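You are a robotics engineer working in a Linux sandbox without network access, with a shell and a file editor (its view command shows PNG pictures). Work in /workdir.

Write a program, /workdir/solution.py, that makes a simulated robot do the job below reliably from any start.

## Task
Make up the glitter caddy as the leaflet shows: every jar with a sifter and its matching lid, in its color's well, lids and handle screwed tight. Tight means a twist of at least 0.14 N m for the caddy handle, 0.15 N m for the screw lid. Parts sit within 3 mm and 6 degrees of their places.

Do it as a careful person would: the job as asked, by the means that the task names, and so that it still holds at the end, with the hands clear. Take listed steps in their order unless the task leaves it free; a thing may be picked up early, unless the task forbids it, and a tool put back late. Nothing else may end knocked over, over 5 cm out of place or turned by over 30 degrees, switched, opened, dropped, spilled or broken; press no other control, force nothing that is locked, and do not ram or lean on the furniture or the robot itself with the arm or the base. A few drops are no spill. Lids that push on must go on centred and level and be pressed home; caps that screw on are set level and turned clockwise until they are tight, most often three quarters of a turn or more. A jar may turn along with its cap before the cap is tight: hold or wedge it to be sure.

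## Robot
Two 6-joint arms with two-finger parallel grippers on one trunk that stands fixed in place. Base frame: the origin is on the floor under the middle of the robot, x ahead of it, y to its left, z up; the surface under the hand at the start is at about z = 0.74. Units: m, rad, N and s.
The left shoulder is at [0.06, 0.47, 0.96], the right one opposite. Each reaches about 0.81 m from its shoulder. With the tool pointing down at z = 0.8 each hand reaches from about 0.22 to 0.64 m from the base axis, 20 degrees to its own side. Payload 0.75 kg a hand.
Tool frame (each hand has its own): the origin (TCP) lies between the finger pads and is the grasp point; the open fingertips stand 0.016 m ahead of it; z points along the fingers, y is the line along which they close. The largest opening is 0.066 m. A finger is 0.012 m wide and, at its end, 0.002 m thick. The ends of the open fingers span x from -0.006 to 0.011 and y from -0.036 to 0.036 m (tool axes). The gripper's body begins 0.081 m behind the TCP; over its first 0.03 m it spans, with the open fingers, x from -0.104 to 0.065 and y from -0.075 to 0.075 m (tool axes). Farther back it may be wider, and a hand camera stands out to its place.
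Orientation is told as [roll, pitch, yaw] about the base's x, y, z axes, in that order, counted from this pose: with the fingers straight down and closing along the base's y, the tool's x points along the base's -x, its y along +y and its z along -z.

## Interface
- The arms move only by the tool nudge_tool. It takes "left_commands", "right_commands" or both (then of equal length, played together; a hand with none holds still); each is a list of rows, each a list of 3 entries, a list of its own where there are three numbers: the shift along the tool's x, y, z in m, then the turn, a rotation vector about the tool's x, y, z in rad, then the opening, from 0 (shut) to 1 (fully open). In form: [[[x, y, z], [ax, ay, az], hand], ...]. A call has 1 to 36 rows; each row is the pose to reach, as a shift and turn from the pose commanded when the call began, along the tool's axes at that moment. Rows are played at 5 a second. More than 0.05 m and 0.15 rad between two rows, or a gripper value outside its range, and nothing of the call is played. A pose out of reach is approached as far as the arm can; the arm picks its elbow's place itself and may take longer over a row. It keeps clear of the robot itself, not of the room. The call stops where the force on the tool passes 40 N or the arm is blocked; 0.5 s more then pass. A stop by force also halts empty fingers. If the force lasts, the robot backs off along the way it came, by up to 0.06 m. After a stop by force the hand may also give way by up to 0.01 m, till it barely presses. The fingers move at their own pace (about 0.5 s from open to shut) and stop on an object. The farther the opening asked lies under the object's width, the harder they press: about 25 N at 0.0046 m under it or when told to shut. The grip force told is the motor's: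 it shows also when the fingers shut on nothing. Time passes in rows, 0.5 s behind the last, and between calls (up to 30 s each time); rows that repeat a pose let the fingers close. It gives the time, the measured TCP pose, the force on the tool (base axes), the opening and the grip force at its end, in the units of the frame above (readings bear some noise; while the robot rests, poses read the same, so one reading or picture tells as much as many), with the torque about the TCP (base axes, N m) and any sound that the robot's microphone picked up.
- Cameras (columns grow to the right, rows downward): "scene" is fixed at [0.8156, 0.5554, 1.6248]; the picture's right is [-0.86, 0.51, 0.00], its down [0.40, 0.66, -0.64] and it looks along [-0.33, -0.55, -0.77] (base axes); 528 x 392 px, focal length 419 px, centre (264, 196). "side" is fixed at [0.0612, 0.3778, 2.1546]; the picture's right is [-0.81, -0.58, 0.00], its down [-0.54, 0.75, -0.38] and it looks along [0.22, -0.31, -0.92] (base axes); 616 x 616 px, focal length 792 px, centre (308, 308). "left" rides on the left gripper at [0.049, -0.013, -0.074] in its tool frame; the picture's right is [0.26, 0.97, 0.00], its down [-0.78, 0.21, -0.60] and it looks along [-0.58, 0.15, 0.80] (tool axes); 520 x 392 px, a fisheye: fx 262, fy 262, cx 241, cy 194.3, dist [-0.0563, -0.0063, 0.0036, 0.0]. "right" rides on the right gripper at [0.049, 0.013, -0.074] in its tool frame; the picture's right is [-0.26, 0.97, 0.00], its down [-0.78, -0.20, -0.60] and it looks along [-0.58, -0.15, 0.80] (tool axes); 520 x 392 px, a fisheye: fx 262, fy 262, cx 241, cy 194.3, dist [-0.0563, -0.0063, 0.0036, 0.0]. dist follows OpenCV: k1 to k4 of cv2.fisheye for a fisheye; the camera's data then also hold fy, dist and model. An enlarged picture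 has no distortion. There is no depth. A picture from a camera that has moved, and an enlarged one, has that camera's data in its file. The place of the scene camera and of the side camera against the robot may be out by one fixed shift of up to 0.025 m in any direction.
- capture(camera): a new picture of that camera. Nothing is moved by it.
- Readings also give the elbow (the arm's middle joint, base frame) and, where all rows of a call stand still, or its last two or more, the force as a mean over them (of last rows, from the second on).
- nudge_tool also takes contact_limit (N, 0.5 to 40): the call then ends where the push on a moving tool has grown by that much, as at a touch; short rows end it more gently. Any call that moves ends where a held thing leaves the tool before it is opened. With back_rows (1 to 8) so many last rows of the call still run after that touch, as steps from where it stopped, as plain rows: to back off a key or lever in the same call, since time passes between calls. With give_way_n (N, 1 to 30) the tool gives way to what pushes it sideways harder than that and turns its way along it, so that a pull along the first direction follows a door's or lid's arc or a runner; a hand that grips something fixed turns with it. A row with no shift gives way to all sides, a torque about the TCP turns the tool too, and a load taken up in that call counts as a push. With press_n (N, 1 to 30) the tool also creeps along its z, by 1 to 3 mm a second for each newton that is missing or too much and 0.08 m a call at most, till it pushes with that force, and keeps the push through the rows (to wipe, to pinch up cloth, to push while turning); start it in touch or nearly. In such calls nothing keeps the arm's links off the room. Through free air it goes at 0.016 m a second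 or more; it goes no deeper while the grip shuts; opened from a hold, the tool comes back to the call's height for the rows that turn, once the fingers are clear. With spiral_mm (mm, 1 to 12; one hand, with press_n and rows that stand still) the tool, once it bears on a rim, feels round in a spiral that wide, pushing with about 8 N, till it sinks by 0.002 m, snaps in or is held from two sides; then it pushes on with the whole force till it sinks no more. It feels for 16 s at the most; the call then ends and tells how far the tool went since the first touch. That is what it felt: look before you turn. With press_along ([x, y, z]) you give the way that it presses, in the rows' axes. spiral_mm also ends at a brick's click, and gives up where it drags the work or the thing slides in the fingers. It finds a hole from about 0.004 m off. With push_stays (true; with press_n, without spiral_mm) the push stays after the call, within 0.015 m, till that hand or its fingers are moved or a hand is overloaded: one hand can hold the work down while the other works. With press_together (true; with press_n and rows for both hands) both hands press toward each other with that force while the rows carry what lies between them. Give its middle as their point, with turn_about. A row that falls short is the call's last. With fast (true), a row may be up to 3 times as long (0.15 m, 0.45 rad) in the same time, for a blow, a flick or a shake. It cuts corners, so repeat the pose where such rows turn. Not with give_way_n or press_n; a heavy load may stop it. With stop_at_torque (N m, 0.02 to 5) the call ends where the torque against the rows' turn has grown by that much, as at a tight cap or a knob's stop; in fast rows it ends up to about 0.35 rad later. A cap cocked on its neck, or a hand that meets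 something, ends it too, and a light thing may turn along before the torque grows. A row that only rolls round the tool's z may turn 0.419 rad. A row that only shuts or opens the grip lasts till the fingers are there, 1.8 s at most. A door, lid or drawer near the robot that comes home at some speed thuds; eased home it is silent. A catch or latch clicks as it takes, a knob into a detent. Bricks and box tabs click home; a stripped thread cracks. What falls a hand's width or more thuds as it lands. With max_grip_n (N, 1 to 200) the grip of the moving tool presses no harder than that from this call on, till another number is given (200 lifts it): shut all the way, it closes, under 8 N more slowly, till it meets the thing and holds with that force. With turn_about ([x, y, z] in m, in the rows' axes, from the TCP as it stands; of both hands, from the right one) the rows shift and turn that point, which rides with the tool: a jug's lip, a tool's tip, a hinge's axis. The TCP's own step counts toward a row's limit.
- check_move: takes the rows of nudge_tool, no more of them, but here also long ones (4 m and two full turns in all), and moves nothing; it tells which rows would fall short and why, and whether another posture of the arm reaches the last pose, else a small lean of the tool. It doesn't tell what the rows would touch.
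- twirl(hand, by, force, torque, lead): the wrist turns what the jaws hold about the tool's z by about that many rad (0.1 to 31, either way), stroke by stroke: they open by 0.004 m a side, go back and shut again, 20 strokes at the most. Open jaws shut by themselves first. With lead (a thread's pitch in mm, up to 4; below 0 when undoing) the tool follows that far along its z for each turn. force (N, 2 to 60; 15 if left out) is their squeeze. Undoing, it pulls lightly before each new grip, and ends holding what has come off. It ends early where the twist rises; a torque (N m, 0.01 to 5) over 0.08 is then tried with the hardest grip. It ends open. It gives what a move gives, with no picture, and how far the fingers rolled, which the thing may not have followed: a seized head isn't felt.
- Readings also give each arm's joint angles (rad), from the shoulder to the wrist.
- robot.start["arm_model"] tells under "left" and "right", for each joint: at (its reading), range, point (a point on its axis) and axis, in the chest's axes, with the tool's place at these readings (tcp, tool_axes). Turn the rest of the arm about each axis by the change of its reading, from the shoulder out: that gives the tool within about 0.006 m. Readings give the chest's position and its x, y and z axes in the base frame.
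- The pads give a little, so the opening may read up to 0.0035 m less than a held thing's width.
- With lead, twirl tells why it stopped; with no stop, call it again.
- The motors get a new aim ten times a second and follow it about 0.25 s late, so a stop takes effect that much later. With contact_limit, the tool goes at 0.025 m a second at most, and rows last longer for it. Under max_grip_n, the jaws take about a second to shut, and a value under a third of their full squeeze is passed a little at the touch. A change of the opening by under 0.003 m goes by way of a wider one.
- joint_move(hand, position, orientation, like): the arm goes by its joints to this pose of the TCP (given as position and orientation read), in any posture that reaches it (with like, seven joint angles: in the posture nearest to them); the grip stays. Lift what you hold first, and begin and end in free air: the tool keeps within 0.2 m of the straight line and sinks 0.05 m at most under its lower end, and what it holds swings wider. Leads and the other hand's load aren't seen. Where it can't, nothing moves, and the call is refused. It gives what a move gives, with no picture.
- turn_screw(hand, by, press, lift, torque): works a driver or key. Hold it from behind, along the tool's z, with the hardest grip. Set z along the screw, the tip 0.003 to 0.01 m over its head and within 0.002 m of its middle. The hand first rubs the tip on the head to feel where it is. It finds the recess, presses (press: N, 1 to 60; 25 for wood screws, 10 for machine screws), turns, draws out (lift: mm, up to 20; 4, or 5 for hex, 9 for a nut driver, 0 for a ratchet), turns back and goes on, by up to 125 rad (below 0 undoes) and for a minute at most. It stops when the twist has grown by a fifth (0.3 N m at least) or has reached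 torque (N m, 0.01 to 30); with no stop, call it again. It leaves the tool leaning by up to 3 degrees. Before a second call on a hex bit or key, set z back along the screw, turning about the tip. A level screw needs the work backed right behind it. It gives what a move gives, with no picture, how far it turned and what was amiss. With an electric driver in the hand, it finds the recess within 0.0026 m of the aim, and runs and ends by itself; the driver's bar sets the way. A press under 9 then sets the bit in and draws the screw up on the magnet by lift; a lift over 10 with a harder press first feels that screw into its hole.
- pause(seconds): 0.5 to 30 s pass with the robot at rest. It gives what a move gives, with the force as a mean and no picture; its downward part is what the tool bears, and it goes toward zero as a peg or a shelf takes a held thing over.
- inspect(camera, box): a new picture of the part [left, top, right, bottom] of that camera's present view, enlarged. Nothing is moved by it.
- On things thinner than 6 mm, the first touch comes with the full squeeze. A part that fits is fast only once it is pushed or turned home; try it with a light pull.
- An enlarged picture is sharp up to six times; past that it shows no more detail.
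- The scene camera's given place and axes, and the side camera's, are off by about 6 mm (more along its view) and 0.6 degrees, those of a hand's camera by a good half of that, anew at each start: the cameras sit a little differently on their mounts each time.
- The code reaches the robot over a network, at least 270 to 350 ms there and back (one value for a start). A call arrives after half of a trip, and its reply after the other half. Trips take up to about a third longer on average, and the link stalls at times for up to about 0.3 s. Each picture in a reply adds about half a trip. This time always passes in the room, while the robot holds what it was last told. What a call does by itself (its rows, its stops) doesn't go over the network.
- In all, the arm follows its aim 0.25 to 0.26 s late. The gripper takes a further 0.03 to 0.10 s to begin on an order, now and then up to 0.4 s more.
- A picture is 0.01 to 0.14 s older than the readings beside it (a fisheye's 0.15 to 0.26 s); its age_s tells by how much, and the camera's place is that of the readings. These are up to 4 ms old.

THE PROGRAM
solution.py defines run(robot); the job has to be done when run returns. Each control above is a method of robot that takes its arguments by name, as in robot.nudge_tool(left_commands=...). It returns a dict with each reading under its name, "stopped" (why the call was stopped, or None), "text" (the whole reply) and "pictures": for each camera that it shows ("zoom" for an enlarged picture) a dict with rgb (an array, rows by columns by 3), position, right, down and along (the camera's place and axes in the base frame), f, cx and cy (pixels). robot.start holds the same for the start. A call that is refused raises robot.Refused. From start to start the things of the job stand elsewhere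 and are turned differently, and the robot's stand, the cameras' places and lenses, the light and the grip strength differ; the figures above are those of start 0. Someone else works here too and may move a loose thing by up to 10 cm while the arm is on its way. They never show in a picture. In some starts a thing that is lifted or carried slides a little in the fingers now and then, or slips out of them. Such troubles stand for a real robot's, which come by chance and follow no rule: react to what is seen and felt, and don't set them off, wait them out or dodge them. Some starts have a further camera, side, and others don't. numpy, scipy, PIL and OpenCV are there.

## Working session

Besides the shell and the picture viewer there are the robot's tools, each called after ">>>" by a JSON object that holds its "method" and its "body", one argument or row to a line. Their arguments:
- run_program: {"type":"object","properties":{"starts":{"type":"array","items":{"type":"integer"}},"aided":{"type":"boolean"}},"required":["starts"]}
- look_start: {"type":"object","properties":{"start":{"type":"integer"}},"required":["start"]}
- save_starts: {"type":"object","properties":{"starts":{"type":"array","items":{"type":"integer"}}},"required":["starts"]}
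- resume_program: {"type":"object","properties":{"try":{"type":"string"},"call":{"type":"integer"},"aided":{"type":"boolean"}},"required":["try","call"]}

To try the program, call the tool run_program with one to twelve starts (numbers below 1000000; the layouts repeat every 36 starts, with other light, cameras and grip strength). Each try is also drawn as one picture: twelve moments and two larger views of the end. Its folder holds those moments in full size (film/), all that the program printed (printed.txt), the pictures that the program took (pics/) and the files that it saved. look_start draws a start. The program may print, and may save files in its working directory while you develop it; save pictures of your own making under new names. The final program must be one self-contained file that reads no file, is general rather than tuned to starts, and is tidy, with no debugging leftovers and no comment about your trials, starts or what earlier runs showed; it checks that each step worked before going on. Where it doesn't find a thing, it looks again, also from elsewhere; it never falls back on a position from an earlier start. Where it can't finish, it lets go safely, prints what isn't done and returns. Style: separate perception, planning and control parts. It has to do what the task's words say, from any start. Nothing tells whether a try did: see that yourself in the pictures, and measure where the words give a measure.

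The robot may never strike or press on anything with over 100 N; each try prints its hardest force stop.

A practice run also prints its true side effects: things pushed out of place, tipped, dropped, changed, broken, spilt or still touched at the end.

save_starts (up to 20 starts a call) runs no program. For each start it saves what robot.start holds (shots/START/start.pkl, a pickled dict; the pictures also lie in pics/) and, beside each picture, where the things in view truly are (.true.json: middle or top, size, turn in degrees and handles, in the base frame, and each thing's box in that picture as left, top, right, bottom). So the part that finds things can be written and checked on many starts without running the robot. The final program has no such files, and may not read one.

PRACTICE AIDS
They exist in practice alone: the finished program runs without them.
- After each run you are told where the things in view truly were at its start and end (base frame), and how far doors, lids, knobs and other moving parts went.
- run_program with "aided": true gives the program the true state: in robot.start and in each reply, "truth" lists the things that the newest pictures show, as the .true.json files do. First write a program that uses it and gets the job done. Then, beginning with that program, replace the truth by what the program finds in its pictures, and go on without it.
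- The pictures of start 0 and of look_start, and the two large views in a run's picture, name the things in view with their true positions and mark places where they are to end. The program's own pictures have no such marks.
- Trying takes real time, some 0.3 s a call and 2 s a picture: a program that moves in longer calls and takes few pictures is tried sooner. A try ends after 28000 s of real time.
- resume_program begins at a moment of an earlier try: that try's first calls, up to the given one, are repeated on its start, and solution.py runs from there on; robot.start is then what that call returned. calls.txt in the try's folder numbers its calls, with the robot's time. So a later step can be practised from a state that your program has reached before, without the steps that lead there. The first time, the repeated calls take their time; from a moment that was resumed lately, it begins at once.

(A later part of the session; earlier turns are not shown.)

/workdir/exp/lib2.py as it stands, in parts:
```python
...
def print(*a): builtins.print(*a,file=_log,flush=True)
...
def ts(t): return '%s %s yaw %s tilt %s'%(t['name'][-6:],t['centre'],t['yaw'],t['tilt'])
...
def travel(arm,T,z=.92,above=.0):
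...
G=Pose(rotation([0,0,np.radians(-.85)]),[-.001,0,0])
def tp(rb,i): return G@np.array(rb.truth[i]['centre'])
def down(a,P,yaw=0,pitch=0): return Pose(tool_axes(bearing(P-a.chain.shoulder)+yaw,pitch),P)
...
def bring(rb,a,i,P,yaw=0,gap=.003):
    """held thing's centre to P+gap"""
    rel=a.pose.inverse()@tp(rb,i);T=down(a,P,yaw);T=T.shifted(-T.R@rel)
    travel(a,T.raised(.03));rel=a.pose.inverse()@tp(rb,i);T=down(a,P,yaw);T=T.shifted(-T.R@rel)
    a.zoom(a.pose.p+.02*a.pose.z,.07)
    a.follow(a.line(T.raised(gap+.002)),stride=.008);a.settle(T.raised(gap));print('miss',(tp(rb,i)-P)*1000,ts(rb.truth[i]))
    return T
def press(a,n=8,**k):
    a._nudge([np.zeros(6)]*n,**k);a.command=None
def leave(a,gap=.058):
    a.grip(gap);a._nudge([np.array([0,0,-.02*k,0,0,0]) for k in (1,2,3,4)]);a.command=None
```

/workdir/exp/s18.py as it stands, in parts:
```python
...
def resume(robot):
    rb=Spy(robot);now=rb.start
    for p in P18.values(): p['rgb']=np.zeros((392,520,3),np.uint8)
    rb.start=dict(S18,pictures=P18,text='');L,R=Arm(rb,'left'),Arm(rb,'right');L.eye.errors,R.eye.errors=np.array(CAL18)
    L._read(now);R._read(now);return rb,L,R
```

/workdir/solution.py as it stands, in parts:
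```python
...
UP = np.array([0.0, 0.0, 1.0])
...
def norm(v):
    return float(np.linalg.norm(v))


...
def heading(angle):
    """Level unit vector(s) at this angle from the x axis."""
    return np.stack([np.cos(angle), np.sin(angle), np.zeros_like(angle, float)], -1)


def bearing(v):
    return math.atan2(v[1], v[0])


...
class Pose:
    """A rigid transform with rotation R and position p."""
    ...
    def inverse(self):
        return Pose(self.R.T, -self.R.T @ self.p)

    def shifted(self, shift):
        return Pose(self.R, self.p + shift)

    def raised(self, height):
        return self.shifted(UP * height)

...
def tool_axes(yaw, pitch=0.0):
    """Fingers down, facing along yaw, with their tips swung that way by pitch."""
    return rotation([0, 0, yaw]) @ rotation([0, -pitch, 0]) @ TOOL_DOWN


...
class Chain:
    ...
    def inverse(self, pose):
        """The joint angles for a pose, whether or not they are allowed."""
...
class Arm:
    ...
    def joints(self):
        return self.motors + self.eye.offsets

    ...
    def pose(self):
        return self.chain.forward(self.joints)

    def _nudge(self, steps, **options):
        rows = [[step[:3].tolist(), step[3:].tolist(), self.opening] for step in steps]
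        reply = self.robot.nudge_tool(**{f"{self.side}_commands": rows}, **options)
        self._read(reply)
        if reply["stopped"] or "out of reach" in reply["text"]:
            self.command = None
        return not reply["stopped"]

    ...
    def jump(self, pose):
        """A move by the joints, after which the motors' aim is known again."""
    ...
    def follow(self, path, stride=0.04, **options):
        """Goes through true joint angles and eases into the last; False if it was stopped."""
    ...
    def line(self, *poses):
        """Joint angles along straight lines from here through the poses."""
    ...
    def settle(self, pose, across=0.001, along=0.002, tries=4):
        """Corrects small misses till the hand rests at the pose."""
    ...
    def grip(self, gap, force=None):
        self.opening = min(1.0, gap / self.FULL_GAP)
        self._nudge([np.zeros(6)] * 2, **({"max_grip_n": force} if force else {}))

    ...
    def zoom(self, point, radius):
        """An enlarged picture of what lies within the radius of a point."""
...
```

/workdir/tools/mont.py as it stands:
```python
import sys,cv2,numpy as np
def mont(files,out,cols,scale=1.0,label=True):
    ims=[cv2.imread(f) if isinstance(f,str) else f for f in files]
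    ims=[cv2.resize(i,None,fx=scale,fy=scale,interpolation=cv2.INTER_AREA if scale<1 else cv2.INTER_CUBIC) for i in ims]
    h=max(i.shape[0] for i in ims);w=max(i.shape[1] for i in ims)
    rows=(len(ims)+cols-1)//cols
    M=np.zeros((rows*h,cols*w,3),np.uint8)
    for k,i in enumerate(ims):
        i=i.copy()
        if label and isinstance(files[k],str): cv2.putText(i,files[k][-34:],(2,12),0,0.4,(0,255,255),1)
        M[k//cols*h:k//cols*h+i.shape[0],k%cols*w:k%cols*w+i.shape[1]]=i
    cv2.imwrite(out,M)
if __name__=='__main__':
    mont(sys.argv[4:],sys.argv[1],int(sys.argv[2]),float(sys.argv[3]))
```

```bash
cd /workdir && cut -c1-420 $(ls -d runs/* | tail -1)/log.txt
```

```text
 #1 nudge r 2  t100 [ 459.6 -189.1  867.3] F [ 1.  1. -4.] T [ 0.14 -0.08 -0.05] gap 43.4/22  
 #2 joint r 0  t102 [ 456.7 -191.2  868.1] F [-4. -2. -0.] T [ 0.13 -0.14 -0.07] gap 43.4/23  
 #3 nudge r 19  t106 [ 462.9 -184.7  920.4] F [-4. -3.  0.] T [-0.06  0.08 -0.05] gap 43.4/22  
 #4 nudge r 11  t109 [ 466.1 -182.9  862.3] F [0. 0. 2.] T [-0.12  0.14  0.03] gap 43.4/23  
 #6 nudge r 6  t112 [ 466.8 -183.   837. ] F [-0.  1.  2.] T [-0.12  0.14  0.04] gap 43.4/22  
miss [0.01 1.   4.  ] ew lid [0.467, -0.186, 0.828] yaw 88.0 tilt 1
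[ 1.01  0.99 46.  ] lid 88.0 1 jar -28.0 0 rel 244.0 y base [0.449, -0.129, 0.765] yaw -86.0 tilt 0 q6 -2.81
 #7 nudge r 10 {'press_n': 3} t115 [ 466.8 -182.8  819.9] F [ 0. -1.  5.] T [-0.11  0.13  0.03] gap 43.4/23  
[ 1.01  0.99 29.  ] lid 88.0 1 jar -28.0 1 rel 244.0 y base [0.449, -0.129, 0.765] yaw -86.0 tilt 0 q6 -2.81
 #8 nudge r 3 {'press_n': 5} t116 [ 467.1 -181.8  819.6] F [-6. -4.  7.] T [ 0.16 -0.13  0.02] gap 43.4/23  
[ 1.03  1.98 29.  ] lid 68.0 1 jar -33.0 0 rel 259.0 y base [0.449, -0.129, 0.765] yaw -86.0 tilt 0 q6 -2.47
 #9 nudge r 3 {'press_n': 5} t118 [ 468.1 -182.4  819.4] F [-1. -1.  8.] T [-0.02 -0.11  0.14] gap 43.4/23  
[ 1.   -0.01 29.  ] lid 49.0 1 jar -34.0 0 rel 277.0 y base [0.449, -0.129, 0.765] yaw -86.0 tilt 0 q6 -2.12
 #10 nudge r 3 {'press_n': 5} t119 [ 467.8 -182.6  819.4] F [3. 1. 9.] T [-0.13  0.18  0.08] gap 43.4/23  
[ 1.   -0.01 29.  ] lid 28.0 1 jar -35.0 0 rel 297.0 y base [0.449, -0.129, 0.765] yaw -86.0 tilt 0 q6 -1.77
 #11 nudge r 3 {'press_n': 5} t120 [ 467.2 -183.4  819.6] F [-2. -2.  6.] T [-0.02 -0.11  0.08] gap 43.4/22  
[ 1.   -0.01 29.  ] lid 8.0 1 jar -35.0 0 rel 317.0 y base [0.449, -0.129, 0.765] yaw -86.0 tilt 0 q6 -1.42
 #12 nudge r 4 {'press_n': 20} t122 [ 467.7 -182.5  813.9] F [-5. -3. 18.] T [-0.2   0.35  0.2 ] gap 43.5/24  
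[ 1.   -0.01 29.  ] lid -13.0 0 jar -37.0 0 rel 336.0 y base [0.449, -0.129, 0.765] yaw -86.0 tilt 0 q6 -0.96
 #13 nudge r 4 {'press_n': 20} t124 [ 467.2 -182.3  812.9] F [-11.  -9.  22.] T [0.02 0.31 0.25] gap 43.4/22  
[ 1.   -0.01 29.  ] lid -40.0 1 jar -60.0 1 rel 340.0 y base [0.449, -0.129, 0.765] yaw -86.0 tilt 0 q6 -0.49
 #14 nudge r 4 {'press_n': 20} t126 [ 467.4 -181.9  812.9] F [-8. -6. 17.] T [0.06 0.18 0.13] gap 43.4/23  
[ 1.   -0.01 29.  ] lid -67.0 1 jar -72.0 1 rel 355.0 y base [0.449, -0.129, 0.765] yaw -86.0 tilt 0 q6 -0.02
 #15 nudge r 4 {'press_n': 20} t127 [ 468.2 -181.7  810.7] F [-10.  -7.  18.] T [-0.1   0.02  0.17] gap 43.4/23  
[ 1.   -0.01 29.  ] lid -94.0 0 jar -88.0 0 rel 6.0 y base [0.449, -0.129, 0.765] yaw -86.0 tilt 0 q6 0.45
 #16 nudge r 4 {'press_n': 20} t129 [ 469.2 -182.8  807.2] F [-2. -4. 17.] T [-0.37  0.32  0.24] gap 43.4/23  
[ 1.   -0.01 29.  ] lid -122.0 0 jar -109.0 0 rel 13.0 y base [0.449, -0.129, 0.765] yaw -86.0 tilt 0 q6 0.92
 #17 nudge r 4 {'press_n': 20} t130 [ 469.7 -185.4  802.4] F [-8. -8. 17.] T [-0.14  0.19  0.23] gap 42.6/20  
[ 0.99 -1.01 29.  ] lid -140.0 0 jar -125.0 0 rel 15.0 y base [0.449, -0.129, 0.765] yaw -86.0 tilt 0 q6 1.38
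 #18 nudge r 4 {'press_n': 20} t132 [ 468.5 -186.2  798.7] F [-6. -6. 20.] T [-0.2   0.47  0.37] gap 42.6/21  
[ 0.  0. 29.] lid -164.0 0 jar -148.0 0 rel 16.0 y base [0.45, -0.128, 0.765] yaw -86.0 tilt 0 q6 1.85
 #19 nudge r 4 {'press_n': 20} t134 [ 467.8 -184.1  795.9] F [-12. -11.  18.] T [-0.02  0.02  0.31] gap 42.6/20  
[-0.01 -1.   29.  ] lid 170.0 0 jar -174.0 0 rel 16.0 y base [0.452, -0.127, 0.765] yaw -87.0 tilt 0 q6 2.32
 #20 nudge r 4 {'press_n': 20} t135 [ 466.5 -182.1  793.4] F [-9. -7. 20.] T [-0.16  0.3   0.21] gap 42.6/20  
[-1.01 -0.99 29.  ] lid 143.0 0 jar 159.0 0 rel 16.0 y base [0.452, -0.127, 0.765] yaw -87.0 tilt 0 q6 2.8
```

```bash
cd /workdir && cat > exp/e7.py <<'EOF'
def run(robot):
    rb,L,a=resume(robot);a.opening=0
    def st(i=12): print('  >',(tp(rb,i)-tp(rb,10))*1000,'jarz',rb.truth[10]['centre'][2],'sif',rb.truth[5]['centre'][2],rb.truth[5]['yaw'],'lid',rb.truth[12]['yaw'],rb.truth[12]['tilt'],'jar',rb.truth[10]['yaw'],rb.truth[10]['tilt'],'rel',(rb.truth[10]['yaw']-rb.truth[12]['yaw'])%360,'q6',a.joints[5].round(2))
    def roll(by,n,**k): a._nudge([np.array([0,0,0,0,0,by*(i+1)/n]) for i in range(n)],**k);a.command=None;st()
    def lift(d,i=12): a._nudge([np.array([0,0,-d*k/4,0,0,0]) for k in (1,2,3,4)]);a.command=None;st(i)
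    lift(.04)
    bring(rb,a,12,tp(rb,5)+UP*.012,yaw=2.8);st()
    for k in range(4): press(a,2,press_n=1);st()
    for k in range(4): roll(.8,5,press_n=2)
    lift(.028)
    press(a,6,press_n=2);st()
    for k in range(3): roll(.8,5,press_n=2)
    lift(.028)
    L.jump(L.pose);J=tp(rb,10)
    R=tool_axes(bearing(J-L.chain.shoulder),.8);travel(L,Pose(R,J+UP*.03-.1*heading(bearing(J-L.chain.shoulder))));L.zoom(J+UP*.01,.05)
EOF
cat src/*.py exp/lib2.py exp/s18.py exp/e7.py > solution.py && python3 -c "import solution"
```

```text
(no output)
```

>>> {"method": "resume_program", "body": {
  "try": "011_start18",
  "call": 49,
  "aided": true
}}

```text
start 18: the program ran to its end; ended at 144 s after 24 calls; force stops 0; side effects: caddy lid pink is still touched; picture: runs/014_start18/film.png
truly, at the start (base frame, m): caddy base middle [0.506, -0.061, 0.765], turned -87.0 degrees; sifter middle [0.324, 0.15, 0.756], turned 66.0 degrees; sealed glitter jar middle [0.306, 0.316, 0.776], turned -90.0 degrees; sifter middle [0.396, 0.096, 0.756], turned 106.0 degrees; sealed glitter jar middle [0.559, 0.259, 0.776], turned 92.0 degrees; sifter middle [0.32, -0.231, 0.756], turned -1.0 degrees; sealed glitter jar middle [0.448, 0.378, 0.776], turned -116.0 degrees; sifter middle [0.297, -0.177, 0.756], turned 19.0 degrees; sealed glitter jar middle [0.401, 0.286, 0.776], turned -164.0 degrees; sifter middle [0.548, -0.463, 0.756], turned -97.0 degrees; sealed glitter jar middle [0.303, -0.054, 0.776], turned -5.0 degrees; caddy handle middle [0.601, -0.38, 0.804], turned -26.0 degrees; screw lid middle [0.451, -0.387, 0.759], turned -96.0 degrees; screw lid middle [0.723, -0.308, 0.751], turned 67.0 degrees; screw lid middle [0.352, -0.437,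 0.759], turned -16.0 degrees; screw lid middle [0.583, -0.219, 0.759], turned -42.0 degrees
truly, at the end (base frame, m): caddy base middle [0.449, -0.129, 0.765], turned -86.0 degrees; sifter middle [0.324, 0.15, 0.756], turned 66.0 degrees; sealed glitter jar middle [0.306, 0.316, 0.776], turned -90.0 degrees; sifter middle [0.396, 0.096, 0.756], turned 106.0 degrees; sealed glitter jar middle [0.559, 0.259, 0.776], turned 92.0 degrees; sifter middle [0.463, -0.187, 0.812], turned 179.0 degrees; sealed glitter jar middle [0.448, 0.378, 0.776], turned -116.0 degrees; sifter middle [0.297, -0.177, 0.756], turned 19.0 degrees; sealed glitter jar middle [0.401, 0.286, 0.776], turned -164.0 degrees; sifter middle [0.548, -0.463, 0.756], turned -97.0 degrees; sealed glitter jar middle [0.464, -0.187, 0.782], turned -128.0 degrees; caddy handle middle [0.601, -0.38, 0.804], turned -26.0 degrees; screw lid middle [0.465, -0.191, 0.844], turned 128.0 degrees; screw lid middle [0.723, -0.308, 0.751], turned 67.0 degrees; screw lid middle [0.352, -0.437, 0.759], turned -16.0 degrees; screw lid middle [0.583, -0.219, 0.759], turned -42.0 degrees
```

```bash
cd /workdir && cut -c1-420 $(ls -d runs/* | tail -1)/log.txt; ls $(ls -d runs/* | tail -1)/pics
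```

```text
 #1 nudge r 4  t101 [ 459.2 -189.2  866.8] F [ 1.  1. -4.] T [ 0.15 -0.09 -0.05] gap 43.4/22  
  > [-4.07 -4.94 76.  ] jarz 0.782 sif 0.812 -9.0 lid -73.0 2 jar -28.0 0 rel 45.0 q6 -0.0
 #2 joint r 0  t102 [ 455.7 -192.   866.9] F [-5. -3. -1.] T [ 0.11 -0.15 -0.06] gap 43.4/23  
 #3 nudge r 19  t107 [ 463.4 -184.9  919.8] F [-4. -2.  0.] T [-0.01 -0.03 -0.05] gap 43.4/22  
 #4 nudge r 11  t110 [ 466.1 -182.5  862.7] F [0. 1. 2.] T [-0.11  0.15  0.03] gap 43.4/23  
 #6 nudge r 6  t112 [ 466.6 -184.1  837.8] F [0. 1. 3.] T [-0.1   0.15  0.04] gap 43.4/22  
 #7 nudge r 2  t114 [ 467.4 -184.3  834.8] F [-2. -3.  1.] T [-0.07  0.2   0.01] gap 43.4/23  
miss [-0.01 -1.    2.  ] ew lid [0.467, -0.188, 0.826] yaw 88.0 tilt 1
  > [ 0.99 -1.01 44.  ] jarz 0.782 sif 0.812 -9.0 lid 88.0 1 jar -28.0 0 rel 244.0 q6 -2.81
 #8 nudge r 2 {'press_n': 1} t115 [ 467.5 -184.2  833.9] F [-2. -2.  2.] T [-0.03  0.21  0.01] gap 43.4/23  
  > [ 2.   -0.03 43.  ] jarz 0.782 sif 0.812 -9.0 lid 88.0 1 jar -28.0 0 rel 244.0 q6 -2.8
 #9 nudge r 2 {'press_n': 1} t116 [ 467.5 -184.1  832.5] F [-3. -2.  3.] T [-0.06  0.17  0.  ] gap 43.4/23  
  > [ 2.   -0.03 42.  ] jarz 0.782 sif 0.812 -9.0 lid 88.0 1 jar -28.0 0 rel 244.0 q6 -2.8
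 #10 nudge r 2 {'press_n': 1} t117 [ 468.  -184.   831.6] F [-2. -1.  1.] T [-0.04  0.18 -0.04] gap 43.4/22  
  > [ 2.   -0.03 41.  ] jarz 0.782 sif 0.812 -9.0 lid 88.0 1 jar -28.0 0 rel 244.0 q6 -2.81
 #11 nudge r 2 {'press_n': 1} t118 [ 468.  -184.   830.4] F [-4. -2.  2.] T [-0.08  0.2   0.01] gap 43.4/22  
  > [ 2.   -0.03 40.  ] jarz 0.782 sif 0.812 -9.0 lid 88.0 1 jar -28.0 0 rel 244.0 q6 -2.8
 #12 nudge r 5 {'press_n': 2} t120 [ 468.4 -183.1  829.4] F [-4. -3.  4.] T [ 0.02 -0.02 -0.01] gap 43.4/23  
  > [ 3.   -0.04 39.  ] jarz 0.782 sif 0.812 -27.0 lid 42.0 1 jar -41.0 0 rel 277.0 q6 -2.01
 #13 nudge r 5 {'press_n': 2} t122 [ 467.9 -185.3  829. ] F [-4. -4.  9.] T [-0.11  0.17  0.2 ] gap 43.4/23  
  > [ 1.97 -2.03 39.  ] jarz 0.782 sif 0.813 -55.0 lid -2.0 2 jar -58.0 1 rel 304.0 q6 -1.22
 #14 nudge r 5 {'press_n': 2} t124 [ 465.8 -183.5  829.4] F [-2. -2.  4.] T [0.02 0.19 0.05] gap 43.4/22  
  > [ 0.99 -1.01 38.  ] jarz 0.783 sif 0.814 -102.0 lid -48.0 3 jar -105.0 4 rel 303.0 q6 -0.41
 #15 nudge r 5 {'press_n': 2} t126 [ 467.4 -182.3  828.4] F [1. 0. 4.] T [-0.11  0.14  0.  ] gap 43.4/23  
  > [ 2.   -0.03 37.  ] jarz 0.783 sif 0.813 -121.0 lid -95.0 4 jar -121.0 3 rel 334.0 q6 0.4
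 #16 nudge r 4  t128 [ 462.4 -186.3  840.8] F [ 2.  1. -4.] T [ 0.13 -0.16  0.01] gap 43.4/23  
  > [-2.04 -2.97 50.  ] jarz 0.782 sif 0.812 -121.0 lid -95.0 2 jar -121.0 0 rel 334.0 q6 0.4
 #17 nudge r 6 {'press_n': 2} t130 [ 464.8 -185.   841.8] F [ 1.  0. -0.] T [-0.08  0.18  0.  ] gap 43.4/23  
  > [-0.01 -1.   51.  ] jarz 0.782 sif 0.812 -121.0 lid -95.0 3 jar -121.0 0 rel 334.0 q6 0.4
 #18 nudge r 5 {'press_n': 2} t131 [ 466.3 -185.   841.8] F [-3. -2.  1.] T [-0.12  0.08  0.01] gap 43.4/23  
  > [ 1.97 -2.03 51.  ] jarz 0.782 sif 0.812 -121.0 lid -141.0 4 jar -121.0 0 rel 20.0 q6 1.2
 #19 nudge r 5 {'press_n': 2} t133 [ 468.2 -182.9  840.1] F [-5. -3.  6.] T [ 0.   -0.03  0.03] gap 43.4/23  
  > [ 4.   -0.06 50.  ] jarz 0.782 sif 0.813 -136.0 lid 174.0 4 jar -121.0 1 rel 65.0 q6 1.99
 #20 nudge r 5 {'press_n': 2} t135 [ 468.2 -182.8  840. ] F [-1. -0.  4.] T [0.01 0.07 0.05] gap 43.4/23  
  > [ 1.97 -2.03 50.  ] jarz 0.782 sif 0.813 178.0 lid 128.0 4 jar -128.0 1 rel 104.0 q6 2.79
 #21 nudge r 4  t137 [ 462.7 -186.7  849.8] F [ 1.  1. -5.] T [ 0.15 -0.13 -0.03] gap 43.4/23  
  > [-0.06 -4.   59.  ] jarz 0.782 sif 0.812 179.0 lid 128.0 5 jar -128.0 0 rel 104.0 q6 2.8
 #22 joint l 0  t138 [354.3 480.1 997.5] F [1. 1. 3.] T [-0.07  0.04  0.  ] gap 65.9/0  
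 #23 nudge l 22  t143 [ 402.7 -107.   808.2] F [1. 0. 4.] T [0.18 0.07 0.  ] gap 65.9/0  
072_zoom.json
072_zoom.png
096_zoom.json
096_zoom.png
```

```bash
cd /workdir && ls runs/003_start2/pics runs/005_start2/pics | grep png | tr '\n' ' '; python3 tools/mont.py view/m.png 2 1.3 runs/014_start18/pics/096_zoom.png runs/006_start4/pics/015_zoom.png && echo ok
```

```text
000_left.png 000_right.png 000_scene.png 000_side.png 001_zoom.png 002_zoom.png 003_zoom.png 004_zoom.png 005_zoom.png 006_zoom.png 007_zoom.png 008_zoom.png 009_zoom.png 010_zoom.png 011_left.png 013_zoom.png 000_left.png 000_right.png 000_scene.png 000_side.png 003_right.png 006_right.png 008_right.png 011_right.png 013_right.png 016_right.png 018_right.png 020_right.png 023_right.png 026_right.png 028_right.png 030_right.png 033_right.png 035_right.png 038_right.png 040_right.png 043_right.png 045_right.png 048_right.png 050_right.png 052_right.png 055_right.png 057_right.png 059_right.png 061_right.png ok
```

View /workdir/view/m.png

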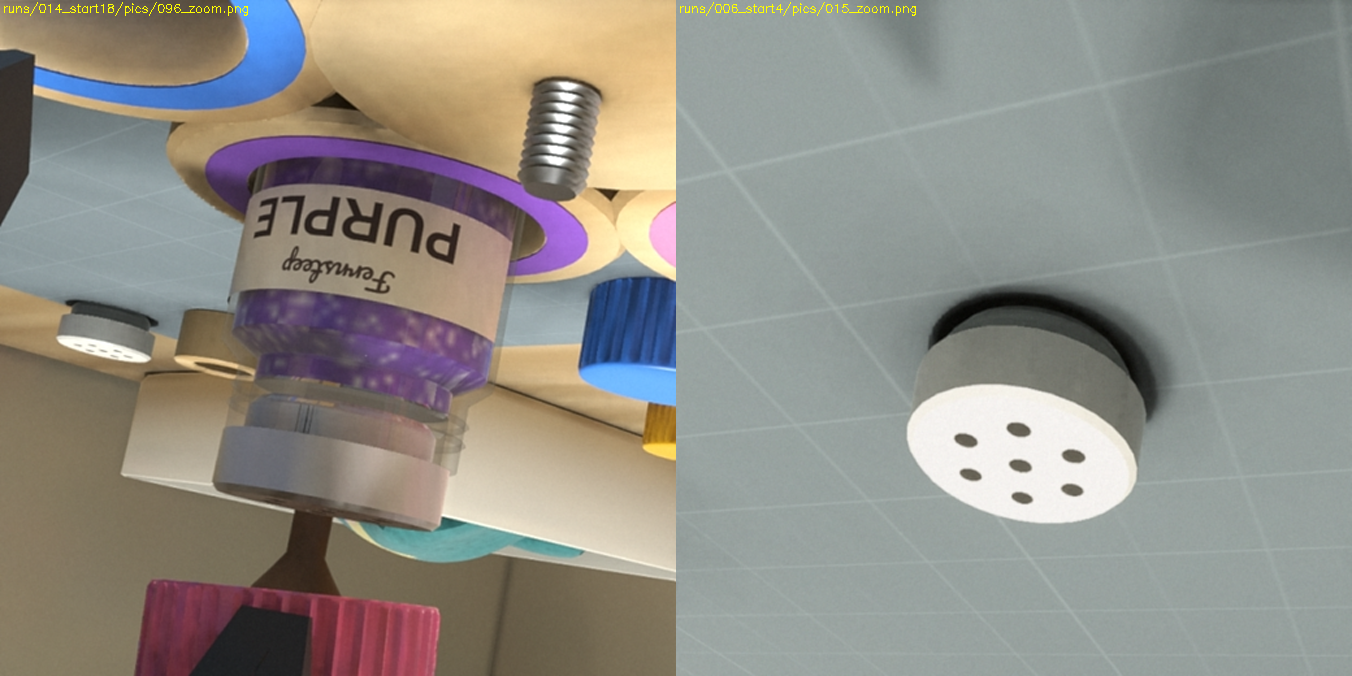

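```bash
cd /workdir && cat > exp/e7.py <<'EOF'
def run(robot):
    rb,L,a=resume(robot);a.opening=0
    def st(i=12): print('  >',np.round((tp(rb,i)-tp(rb,10))*1000),'jarz',rb.truth[10]['centre'][2],'sif',rb.truth[5]['centre'][2],rb.truth[5]['yaw'],'lid',rb.truth[12]['yaw'],rb.truth[12]['tilt'],'jar',rb.truth[10]['yaw'],rb.truth[10]['tilt'],'rel',(rb.truth[10]['yaw']-rb.truth[12]['yaw'])%360,'q6',a.joints[5].round(2))
    def roll(by,n,**k): a._nudge([np.array([0,0,0,0,0,by*(i+1)/n]) for i in range(n)],**k);a.command=None;st()
    def lift(d,i=12): a._nudge([np.array([0,0,-d*k/4,0,0,0]) for k in (1,2,3,4)]);a.command=None;st(i)
    lift(.04)
    bring(rb,a,12,tp(rb,5)+UP*.012+[.001,0,0],yaw=2.8);st()
    press(a,4,press_n=6,spiral_mm=4);st()
    press(a,4,press_n=6,spiral_mm=4);st()
    L.jump(L.pose);J=tp(rb,10)
    R=tool_axes(bearing(J-L.chain.shoulder),.8);travel(L,Pose(R,J+UP*.03-.13*heading(bearing(J-L.chain.shoulder))));L.zoom(J+UP*.015,.04)
    for k in range(7): roll(.8,5,press_n=6)
    L.zoom(J+UP*.015,.04)
    lift(.035)
EOF
cat src/*.py exp/lib2.py exp/s18.py exp/e7.py > solution.py && python3 -c "import solution"
```

```text
(no output)
```

>>> {"method": "resume_program", "body": {
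  "try": "011_start18",
  "call": 49,
  "aided": true
}}

```text
start 18: the program ran to its end; ended at 162 s after 22 calls; force stops 0; side effects: caddy lid pink is still touched; picture: runs/015_start18/film.png
truly, at the start (base frame, m): caddy base middle [0.506, -0.061, 0.765], turned -87.0 degrees; sifter middle [0.324, 0.15, 0.756], turned 66.0 degrees; sealed glitter jar middle [0.306, 0.316, 0.776], turned -90.0 degrees; sifter middle [0.396, 0.096, 0.756], turned 106.0 degrees; sealed glitter jar middle [0.559, 0.259, 0.776], turned 92.0 degrees; sifter middle [0.32, -0.231, 0.756], turned -1.0 degrees; sealed glitter jar middle [0.448, 0.378, 0.776], turned -116.0 degrees; sifter middle [0.297, -0.177, 0.756], turned 19.0 degrees; sealed glitter jar middle [0.401, 0.286, 0.776], turned -164.0 degrees; sifter middle [0.548, -0.463, 0.756], turned -97.0 degrees; sealed glitter jar middle [0.303, -0.054, 0.776], turned -5.0 degrees; caddy handle middle [0.601, -0.38, 0.804], turned -26.0 degrees; screw lid middle [0.451, -0.387, 0.759], turned -96.0 degrees; screw lid middle [0.723, -0.308, 0.751], turned 67.0 degrees; screw lid middle [0.352, -0.437, 0.759], turned -16.0 degrees; screw lid middle [0.583, -0.219, 0.759], turned -42.0 degrees
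truly, at the end (base frame, m): caddy base middle [0.45, -0.127, 0.765], turned -86.0 degrees; sifter middle [0.324, 0.15, 0.756], turned 66.0 degrees; sealed glitter jar middle [0.306, 0.316, 0.776], turned -90.0 degrees; sifter middle [0.396, 0.096, 0.756], turned 106.0 degrees; sealed glitter jar middle [0.559, 0.259, 0.776], turned 92.0 degrees; sealed glitter jar middle [0.448, 0.378, 0.776], turned -116.0 degrees; sifter middle [0.297, -0.177, 0.756], turned 19.0 degrees; sealed glitter jar middle [0.401, 0.286, 0.776], turned -164.0 degrees; sifter middle [0.548, -0.463, 0.756], turned -97.0 degrees; sealed glitter jar middle [0.465, -0.184, 0.783], turned -93.0 degrees; caddy handle middle [0.601, -0.38, 0.804], turned -26.0 degrees; screw lid middle [0.462, -0.185, 0.826], turned 130.0 degrees; screw lid middle [0.723, -0.308, 0.751], turned 67.0 degrees; screw lid middle [0.352, -0.437, 0.759], turned -16.0 degrees; screw lid middle [0.583, -0.219, 0.759], turned -42.0 degrees; screw lid middle [0.466, -0.494, 0.756], turned 165.0 degrees
```

```bash
cd /workdir && D=$(ls -d runs/* | tail -1); cut -c1-520 $D/log.txt;  python3 tools/mont.py view/m.png 2 1.2 $(ls $D/pics/*zoom.png | tail -2) && echo ok
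```

```text
 #1 nudge r 4  t101 [ 459.2 -189.2  866.8] F [ 1.  1. -4.] T [ 0.15 -0.09 -0.05] gap 43.4/22  
  > [-4. -5. 76.] jarz 0.782 sif 0.812 -9.0 lid -73.0 2 jar -28.0 0 rel 45.0 q6 -0.0
 #2 joint r 0  t102 [ 455.7 -192.   866.9] F [-5. -3. -1.] T [ 0.11 -0.15 -0.06] gap 43.4/23  
 #3 nudge r 19  t107 [ 463.7 -185.2  920.3] F [-3. -2.  1.] T [-0.03  0.13 -0.06] gap 43.4/22  
 #4 nudge r 11  t110 [ 467.6 -183.4  862.9] F [0. 1. 2.] T [-0.12  0.15  0.03] gap 43.4/23  
 #6 nudge r 6  t112 [ 467.5 -184.8  837. ] F [0. 0. 2.] T [-0.02  0.21  0.  ] gap 43.4/22  
 #7 nudge r 2  t114 [ 466.6 -184.9  833.6] F [-5. -4.  1.] T [-0.07  0.06  0.02] gap 43.4/23  
 #8 nudge r 3  t115 [ 466.9 -183.5  834.4] F [-3. -2. -2.] T [ 0.05 -0.19  0.03] gap 43.4/23  
miss [-1.  0.  2.] ew lid [0.467, -0.187, 0.826] yaw 88.0 tilt 1
  > [ 1. -0. 44.] jarz 0.782 sif 0.812 -9.0 lid 88.0 1 jar -28.0 0 rel 244.0 q6 -2.8
 #9 nudge r 4 {'press_n': 6, 'spiral_mm': 4} t122 [ 469.5 -180.8  821.4] F [4. 3. 3.] T [-0.16  0.1   0.06] gap 43.4/23 stopped in row 4 (right hand): it sank and bears again, or is held from two sides; the commanded pose is now the measured one ['the right tool went since the first touch: [-0.0003, 0.0005, -0.0082]', 'stopped in row 4 (right hand): it sank and bears again, or is held from two sides; the commanded pose is now the measured one']
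  > [ 3.  2. 31.] jarz 0.782 sif 0.812 -11.0 lid 90.0 10 jar -29.0 2 rel 241.0 q6 -2.81
 #10 nudge r 4 {'press_n': 6, 'spiral_mm': 4} t140 [ 473.7 -178.3  818.7] F [6. 1. 8.] T [-0.26  0.02  0.01] gap 43.4/23  ['the right tool went since the first touch: [0.0022, 0.0012, -0.0029]']
  > [ 4.  2. 29.] jarz 0.784 sif 0.814 -12.0 lid 91.0 10 jar -31.0 8 rel 238.0 q6 -2.79
 #11 joint l 0  t141 [354.8 479.8 997.7] F [-1. -0.  2.] T [-0.02 -0.11  0.  ] gap 65.9/0  
 #12 nudge l 21  t146 [389.8 -78.5 809.5] F [ 1. -1.  2.] T [0.24 0.07 0.  ] gap 65.9/0  
 #14 nudge r 5 {'press_n': 6} t148 [ 473.  -182.3  819.1] F [ 2. -3. 10.] T [-0.3  -0.08  0.26] gap 43.4/22  
  > [ 5. -0. 30.] jarz 0.784 sif 0.814 -55.0 lid 46.0 9 jar -43.0 6 rel 271.0 q6 -2.02
 #15 nudge r 5 {'press_n': 6} t150 [ 469.3 -182.2  817.6] F [-4. -4.  6.] T [-0.12 -0.05  0.12] gap 43.4/22  
  > [ 2. -0. 30.] jarz 0.783 sif 0.813 -99.0 lid 0.0 3 jar -71.0 3 rel 289.0 q6 -1.21
 #16 nudge r 5 {'press_n': 6} t152 [ 468.2 -180.8  816.7] F [-6. -6.  6.] T [-0.15  0.07  0.09] gap 43.4/22  
  > [ 2.  1. 28.] jarz 0.783 sif 0.812 -135.0 lid -46.0 2 jar -74.0 2 rel 332.0 q6 -0.4
 #17 nudge r 5 {'press_n': 6} t154 [ 467.6 -179.9  816.7] F [-5. -6.  8.] T [-0.12  0.08  0.08] gap 43.4/22  
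  > [ 2.  1. 29.] jarz 0.783 sif 0.812 -176.0 lid -92.0 3 jar -75.0 2 rel 17.0 q6 0.39
 #18 nudge r 5 {'press_n': 6} t156 [ 467.4 -178.9  816.7] F [-5. -4.  8.] T [-0.27  0.15  0.1 ] gap 43.4/22  
  > [ 2. -0. 30.] jarz 0.782 sif 0.812 143.0 lid -137.0 3 jar -76.0 1 rel 61.0 q6 1.19
 #19 nudge r 5 {'press_n': 6} t158 [ 467.3 -177.5  815.9] F [-3. -5.  8.] T [-0.3   0.24  0.06] gap 43.4/22  
  > [ 1. -0. 29.] jarz 0.782 sif 0.812 104.0 lid 177.0 1 jar -90.0 0 rel 93.0 q6 2.0
 #20 nudge r 5 {'press_n': 6} t160 [ 468.9 -177.2  815.6] F [-1. -3.  8.] T [-0.23  0.17  0.14] gap 43.2/23  
  > [ 1.  1. 29.] jarz 0.782 sif 0.812 65.0 lid 131.0 0 jar -91.0 0 rel 138.0 q6 2.79
 #22 nudge r 4  t162 [ 461.6 -179.7  830.6] F [ 1.  1. -4.] T [ 0.15 -0.09  0.  ] gap 43.2/22  
  > [-3. -1. 44.] jarz 0.782 sif 0.813 64.0 lid 130.0 2 jar -93.0 1 rel 137.0 q6 2.81
ok
```

View /workdir/view/m.png

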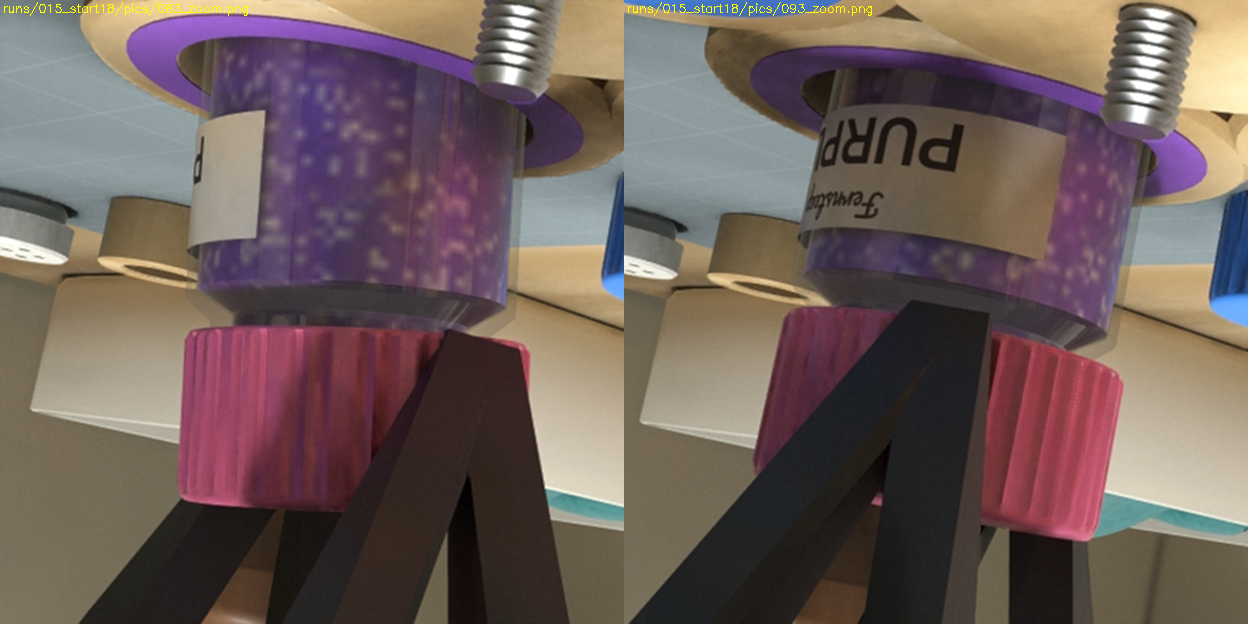

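```bash
cd /workdir && python3 tools/mont.py view/n.png 4 0.6 $(ls runs/003_start2/pics/*zoom.png) && echo ok
```

```text
ok
```

```bash
cd /workdir && cat >> exp/s18.py <<'EOF'
def helpers(rb,a):
    def st(): 
        J=[t for t in rb.truth if norm(np.array(t['centre'][:2])-[.467,-.186])<.03];print('  >',[ts(t) for t in J],rb.truth[0]['centre'],rb.truth[0]['yaw'],'q6',np.degrees(a.joints[5]).round(),'z',(a.pose.p[2]*1000).round(1))
    def roll(by,n,**k): a._nudge([np.array([0,0,0,0,0,by*(i+1)/n]) for i in range(n)],**k);a.command=None;st()
    def lift(d): a._nudge([np.array([0,0,-d*k/4,0,0,0]) for k in (1,2,3,4)]);a.command=None;st()
    return st,roll,lift
EOF
cat > exp/e7.py <<'EOF'
def run(robot):
    rb,L,a=resume(robot);st,roll,lift=helpers(rb,a)
    T=Pose(tool_axes(0),G@np.array([.466,-.494,.767]))
    travel(a,T.raised(.05));a.follow(a.line(T.raised(.004)),stride=.012);a.settle(T,.001);a.grip(0,200);rel=a.pose.inverse()@(G@np.array([.466,-.494,.759]));print(rel*1000)
    T=down(a,tp(rb,5)+UP*.014,2.8);T=T.shifted(-T.R@rel)
    travel(a,T.raised(.03));a.follow(a.line(T.raised(.003)),stride=.008);a.settle(T,.0007,.004);st()
    press(a,10,press_n=3);st()
    for k in range(7): roll(.8,5,press_n=6)
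    lift(.035)
EOF
cat src/*.py exp/lib2.py exp/s18.py exp/e7.py > solution.py && python3 -c "import solution"
```

```text
(no output)
```

>>> {"method": "resume_program", "body": {
  "try": "011_start18",
  "call": 39,
  "aided": true
}}

```text
start 18: the program ran to its end; ended at 121 s after 18 calls; force stops 0; side effects: caddy lid purple is still touched; picture: runs/016_start18/film.png
truly, at the start (base frame, m): caddy base middle [0.506, -0.061, 0.765], turned -87.0 degrees; sifter middle [0.324, 0.15, 0.756], turned 66.0 degrees; sealed glitter jar middle [0.306, 0.316, 0.776], turned -90.0 degrees; sifter middle [0.396, 0.096, 0.756], turned 106.0 degrees; sealed glitter jar middle [0.559, 0.259, 0.776], turned 92.0 degrees; sifter middle [0.32, -0.231, 0.756], turned -1.0 degrees; sealed glitter jar middle [0.448, 0.378, 0.776], turned -116.0 degrees; sifter middle [0.297, -0.177, 0.756], turned 19.0 degrees; sealed glitter jar middle [0.401, 0.286, 0.776], turned -164.0 degrees; sifter middle [0.548, -0.463, 0.756], turned -97.0 degrees; sealed glitter jar middle [0.303, -0.054, 0.776], turned -5.0 degrees; caddy handle middle [0.601, -0.38, 0.804], turned -26.0 degrees; screw lid middle [0.451, -0.387, 0.759], turned -96.0 degrees; screw lid middle [0.723, -0.308, 0.751], turned 67.0 degrees; screw lid middle [0.352, -0.437, 0.759], turned -16.0 degrees; screw lid middle [0.583, -0.219, 0.759], turned -42.0 degrees
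truly, at the end (base frame, m): caddy base middle [0.446, -0.132, 0.765], turned -88.0 degrees; sifter middle [0.324, 0.15, 0.756], turned 66.0 degrees; sealed glitter jar middle [0.306, 0.316, 0.776], turned -90.0 degrees; sifter middle [0.396, 0.096, 0.756], turned 106.0 degrees; sealed glitter jar middle [0.559, 0.259, 0.776], turned 92.0 degrees; sifter middle [0.461, -0.19, 0.826], turned -18.0 degrees; sealed glitter jar middle [0.448, 0.378, 0.776], turned -116.0 degrees; sifter middle [0.297, -0.177, 0.756], turned 19.0 degrees; sealed glitter jar middle [0.401, 0.286, 0.776], turned -164.0 degrees; sifter middle [0.548, -0.463, 0.756], turned -97.0 degrees; sealed glitter jar middle [0.46, -0.191, 0.797], turned -35.0 degrees; caddy handle middle [0.601, -0.38, 0.804], turned -26.0 degrees; screw lid middle [0.451, -0.387, 0.759], turned -96.0 degrees; screw lid middle [0.723, -0.308, 0.751], turned 67.0 degrees; screw lid middle [0.352, -0.437, 0.759], turned -16.0 degrees; screw lid middle [0.583, -0.219, 0.759], turned -42.0 degrees
```

```bash
cd /workdir && D=$(ls -d runs/* | tail -1); cut -c1-520 $D/log.txt
```

```text
 #1 joint r 0  t82 [ 454.8 -190.2  874.9] F [-4. -3. -0.] T [ 0.12 -0.1  -0.04] gap 57.8/0  
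 #2 nudge r 15  t86 [ 465.6 -496.3  817.2] F [1. 1. 3.] T [0.   0.19 0.03] gap 65.8/0  
 #3 nudge r 6  t88 [ 465.4 -497.   770.7] F [1. 0. 3.] T [ 0.07  0.13 -0.07] gap 65.8/0  
 #4 nudge r 3  t90 [ 465.5 -496.7  767.2] F [-2.  0.  2.] T [0.03 0.19 0.  ] gap 65.8/0  
 #5 nudge r 2 {'max_grip_n': 200} t91 [ 465.9 -496.6  767.1] F [-2. -0.  2.] T [ 0.   -0.15 -0.04] gap 43.4/33  
[-0.09 -0.22  6.6 ]
 #6 nudge r 22  t96 [ 493.6 -321.7  921.7] F [-7. -3. -0.] T [ 0.08 -0.18 -0.05] gap 43.4/33  
 #7 nudge r 16  t100 [ 466.8 -183.9  864.2] F [1. 1. 2.] T [-0.15  0.11  0.04] gap 43.4/33  
 #8 nudge r 6  t102 [ 465.5 -184.9  836.1] F [-2. -1.  2.] T [-0.11  0.15  0.02] gap 43.4/33  
 #9 nudge r 3  t104 [ 466.  -183.5  834.1] F [1. 0. 3.] T [-0.14  0.13  0.07] gap 43.4/33  
  > ['sifter [0.467, -0.187, 0.812] yaw -9.0 tilt 0', 'er jar [0.466, -0.187, 0.782] yaw -28.0 tilt 0'] [0.449, -0.129, 0.765] -86.0 q6 -161.0 z 832.4
 #10 nudge r 10 {'press_n': 3} t107 [ 466.9 -182.5  824.5] F [0. 0. 7.] T [0.   0.08 0.06] gap 43.4/32  
  > ['sifter [0.469, -0.185, 0.812] yaw -10.0 tilt 2', 'er jar [0.468, -0.187, 0.783] yaw -28.0 tilt 2'] [0.449, -0.129, 0.765] -86.0 q6 -161.0 z 822.7
 #11 nudge r 5 {'press_n': 6} t109 [ 467.7 -182.8  823.8] F [-0. -1. 10.] T [-0.08 -0.16  0.03] gap 43.2/32  
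  > ['sifter [0.469, -0.185, 0.812] yaw -15.0 tilt 1', 'er jar [0.468, -0.186, 0.782] yaw -33.0 tilt 1'] [0.449, -0.129, 0.765] -86.0 q6 -115.0 z 822.0
 #12 nudge r 5 {'press_n': 6} t110 [ 467.4 -183.8  823.5] F [-0. -1.  8.] T [-0.21  0.05  0.02] gap 43.2/32  
  > ['sifter [0.469, -0.186, 0.812] yaw -16.0 tilt 1', 'er jar [0.468, -0.186, 0.782] yaw -33.0 tilt 1'] [0.449, -0.129, 0.765] -86.0 q6 -69.0 z 821.7
 #13 nudge r 5 {'press_n': 6} t112 [ 466.6 -183.7  822.9] F [-3. -2.  6.] T [-0.06 -0.17  0.01] gap 43.0/33  
  > ['sifter [0.469, -0.186, 0.812] yaw -16.0 tilt 1', 'er jar [0.468, -0.186, 0.782] yaw -33.0 tilt 1'] [0.449, -0.129, 0.765] -86.0 q6 -23.0 z 821.1
 #14 nudge r 5 {'press_n': 6} t114 [ 466.5 -183.6  822.4] F [-4. -2.  8.] T [-0.18 -0.13  0.05] gap 43.0/32  
  > ['sifter [0.469, -0.186, 0.812] yaw -16.0 tilt 1', 'er jar [0.468, -0.186, 0.782] yaw -33.0 tilt 1'] [0.449, -0.129, 0.765] -86.0 q6 22.0 z 820.6
 #15 nudge r 5 {'press_n': 6} t116 [ 466.2 -183.6  821.8] F [-6. -4.  8.] T [-0.23  0.05  0.03] gap 43.0/33  
  > ['sifter [0.469, -0.186, 0.812] yaw -16.0 tilt 1', 'er jar [0.468, -0.186, 0.782] yaw -34.0 tilt 1'] [0.449, -0.129, 0.765] -86.0 q6 69.0 z 820.1
 #16 nudge r 5 {'press_n': 6} t118 [ 465.7 -183.   821.4] F [-6. -4.  6.] T [-0.04 -0.05  0.02] gap 43.0/32  
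  > ['sifter [0.468, -0.186, 0.812] yaw -17.0 tilt 1', 'er jar [0.467, -0.186, 0.782] yaw -34.0 tilt 1'] [0.449, -0.129, 0.765] -86.0 q6 114.0 z 819.6
 #17 nudge r 5 {'press_n': 6} t120 [ 466.3 -182.3  820.9] F [-6. -4.  8.] T [-0.02  0.03  0.07] gap 43.0/32  
  > ['sifter [0.468, -0.186, 0.812] yaw -17.0 tilt 0', 'er jar [0.467, -0.186, 0.782] yaw -34.0 tilt 0'] [0.449, -0.129, 0.765] -86.0 q6 160.0 z 819.1
 #18 nudge r 4  t121 [ 459.6 -186.9  835.1] F [ 3.  1. -5.] T [ 0.09 -0.14  0.01] gap 43.0/32  
  > ['sifter [0.461, -0.19, 0.826] yaw -18.0 tilt 2', 'er jar [0.46, -0.191, 0.796] yaw -35.0 tilt 2'] [0.446, -0.132, 0.765] -88.0 q6 160.0 z 833.7
```

View /workdir/view/n.png

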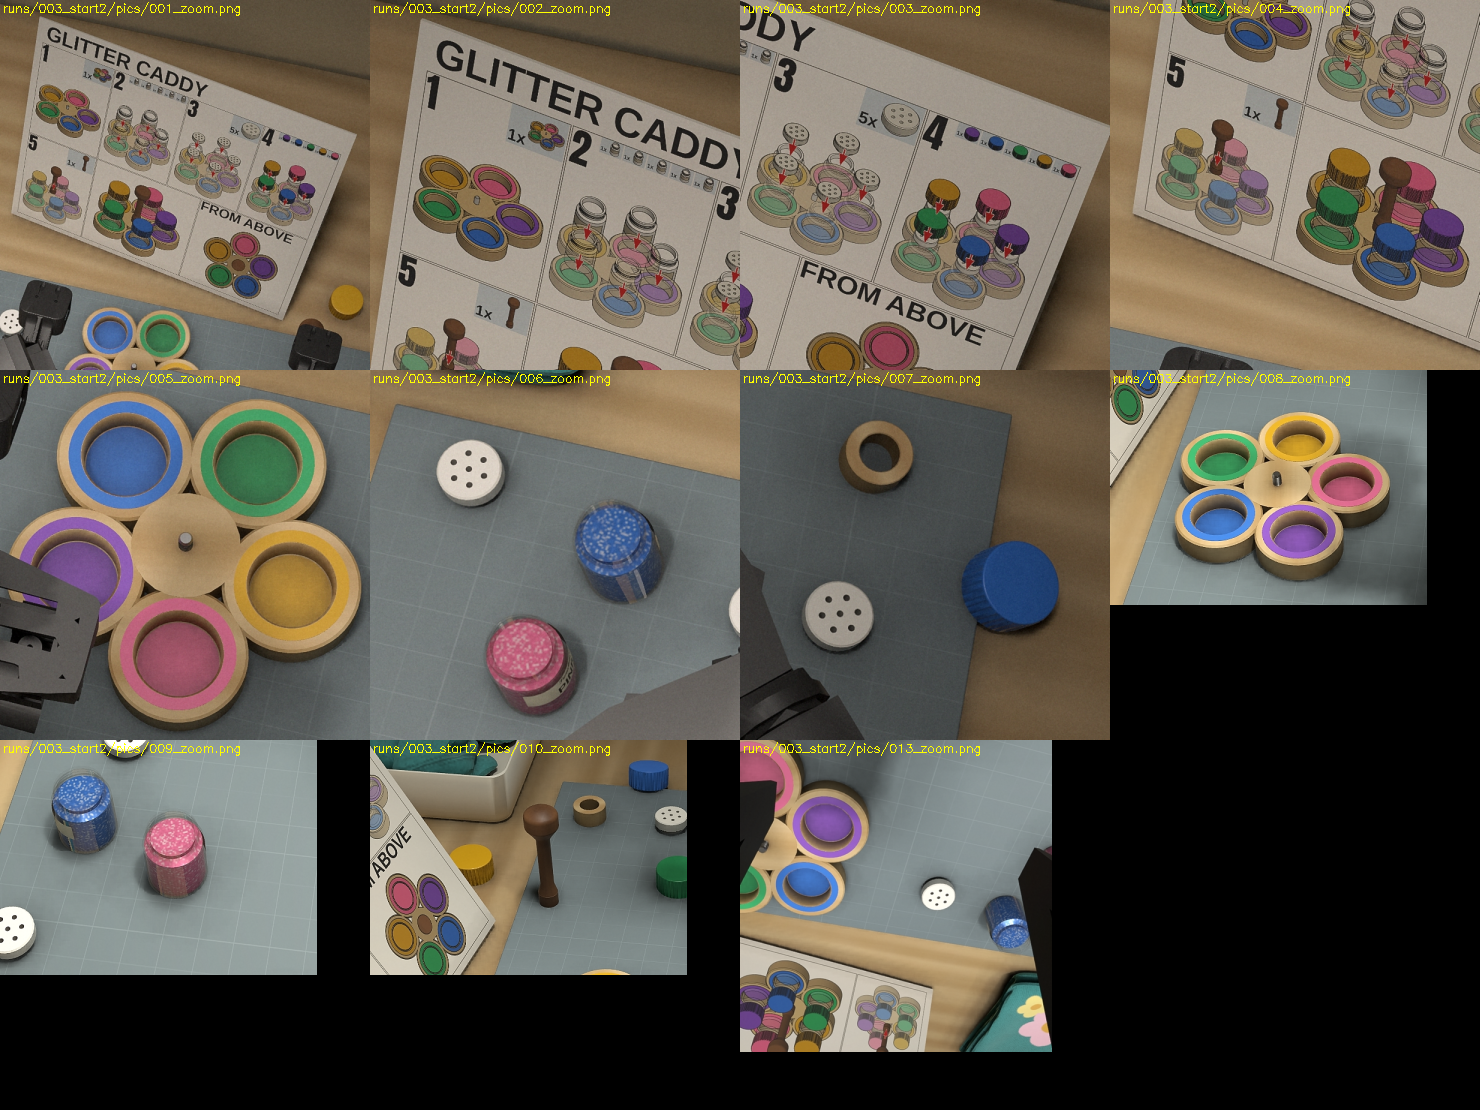

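```bash
cd /workdir
tail -4 runs/016_start18/calls.txt; cat > exp/e7.py <<'EOF'
def run(robot):
    rb,L,a=resume(robot);st,roll,lift=helpers(rb,a);a.opening=0
    P=a.pose.p.copy();st()
    lift(.008);leave(a,.06);st()
    T=down(a,np.r_[tp(rb,10)[:2],P[2]],2.8);a.opening=.9
    travel(a,T.raised(.04),.87);a.follow(a.line(T.raised(.003)),stride=.01);a.settle(T,.001,.002);a.grip(0,200);st()
    for k in range(3): roll(.6,4,press_n=6)
    for k in range(6): roll(.3,4,press_n=6)
    for k in range(3): roll(.3,4,press_n=14)
    for k in range(3): roll(.3,4,press_n=22)
EOF
cat src/*.py exp/lib2.py exp/s18.py exp/e7.py > solution.py && python3 -c "import solution"
```

```text
54 116.0 s nudge_tool
55 117.8 s nudge_tool
56 119.6 s nudge_tool
57 121.3 s nudge_tool
```

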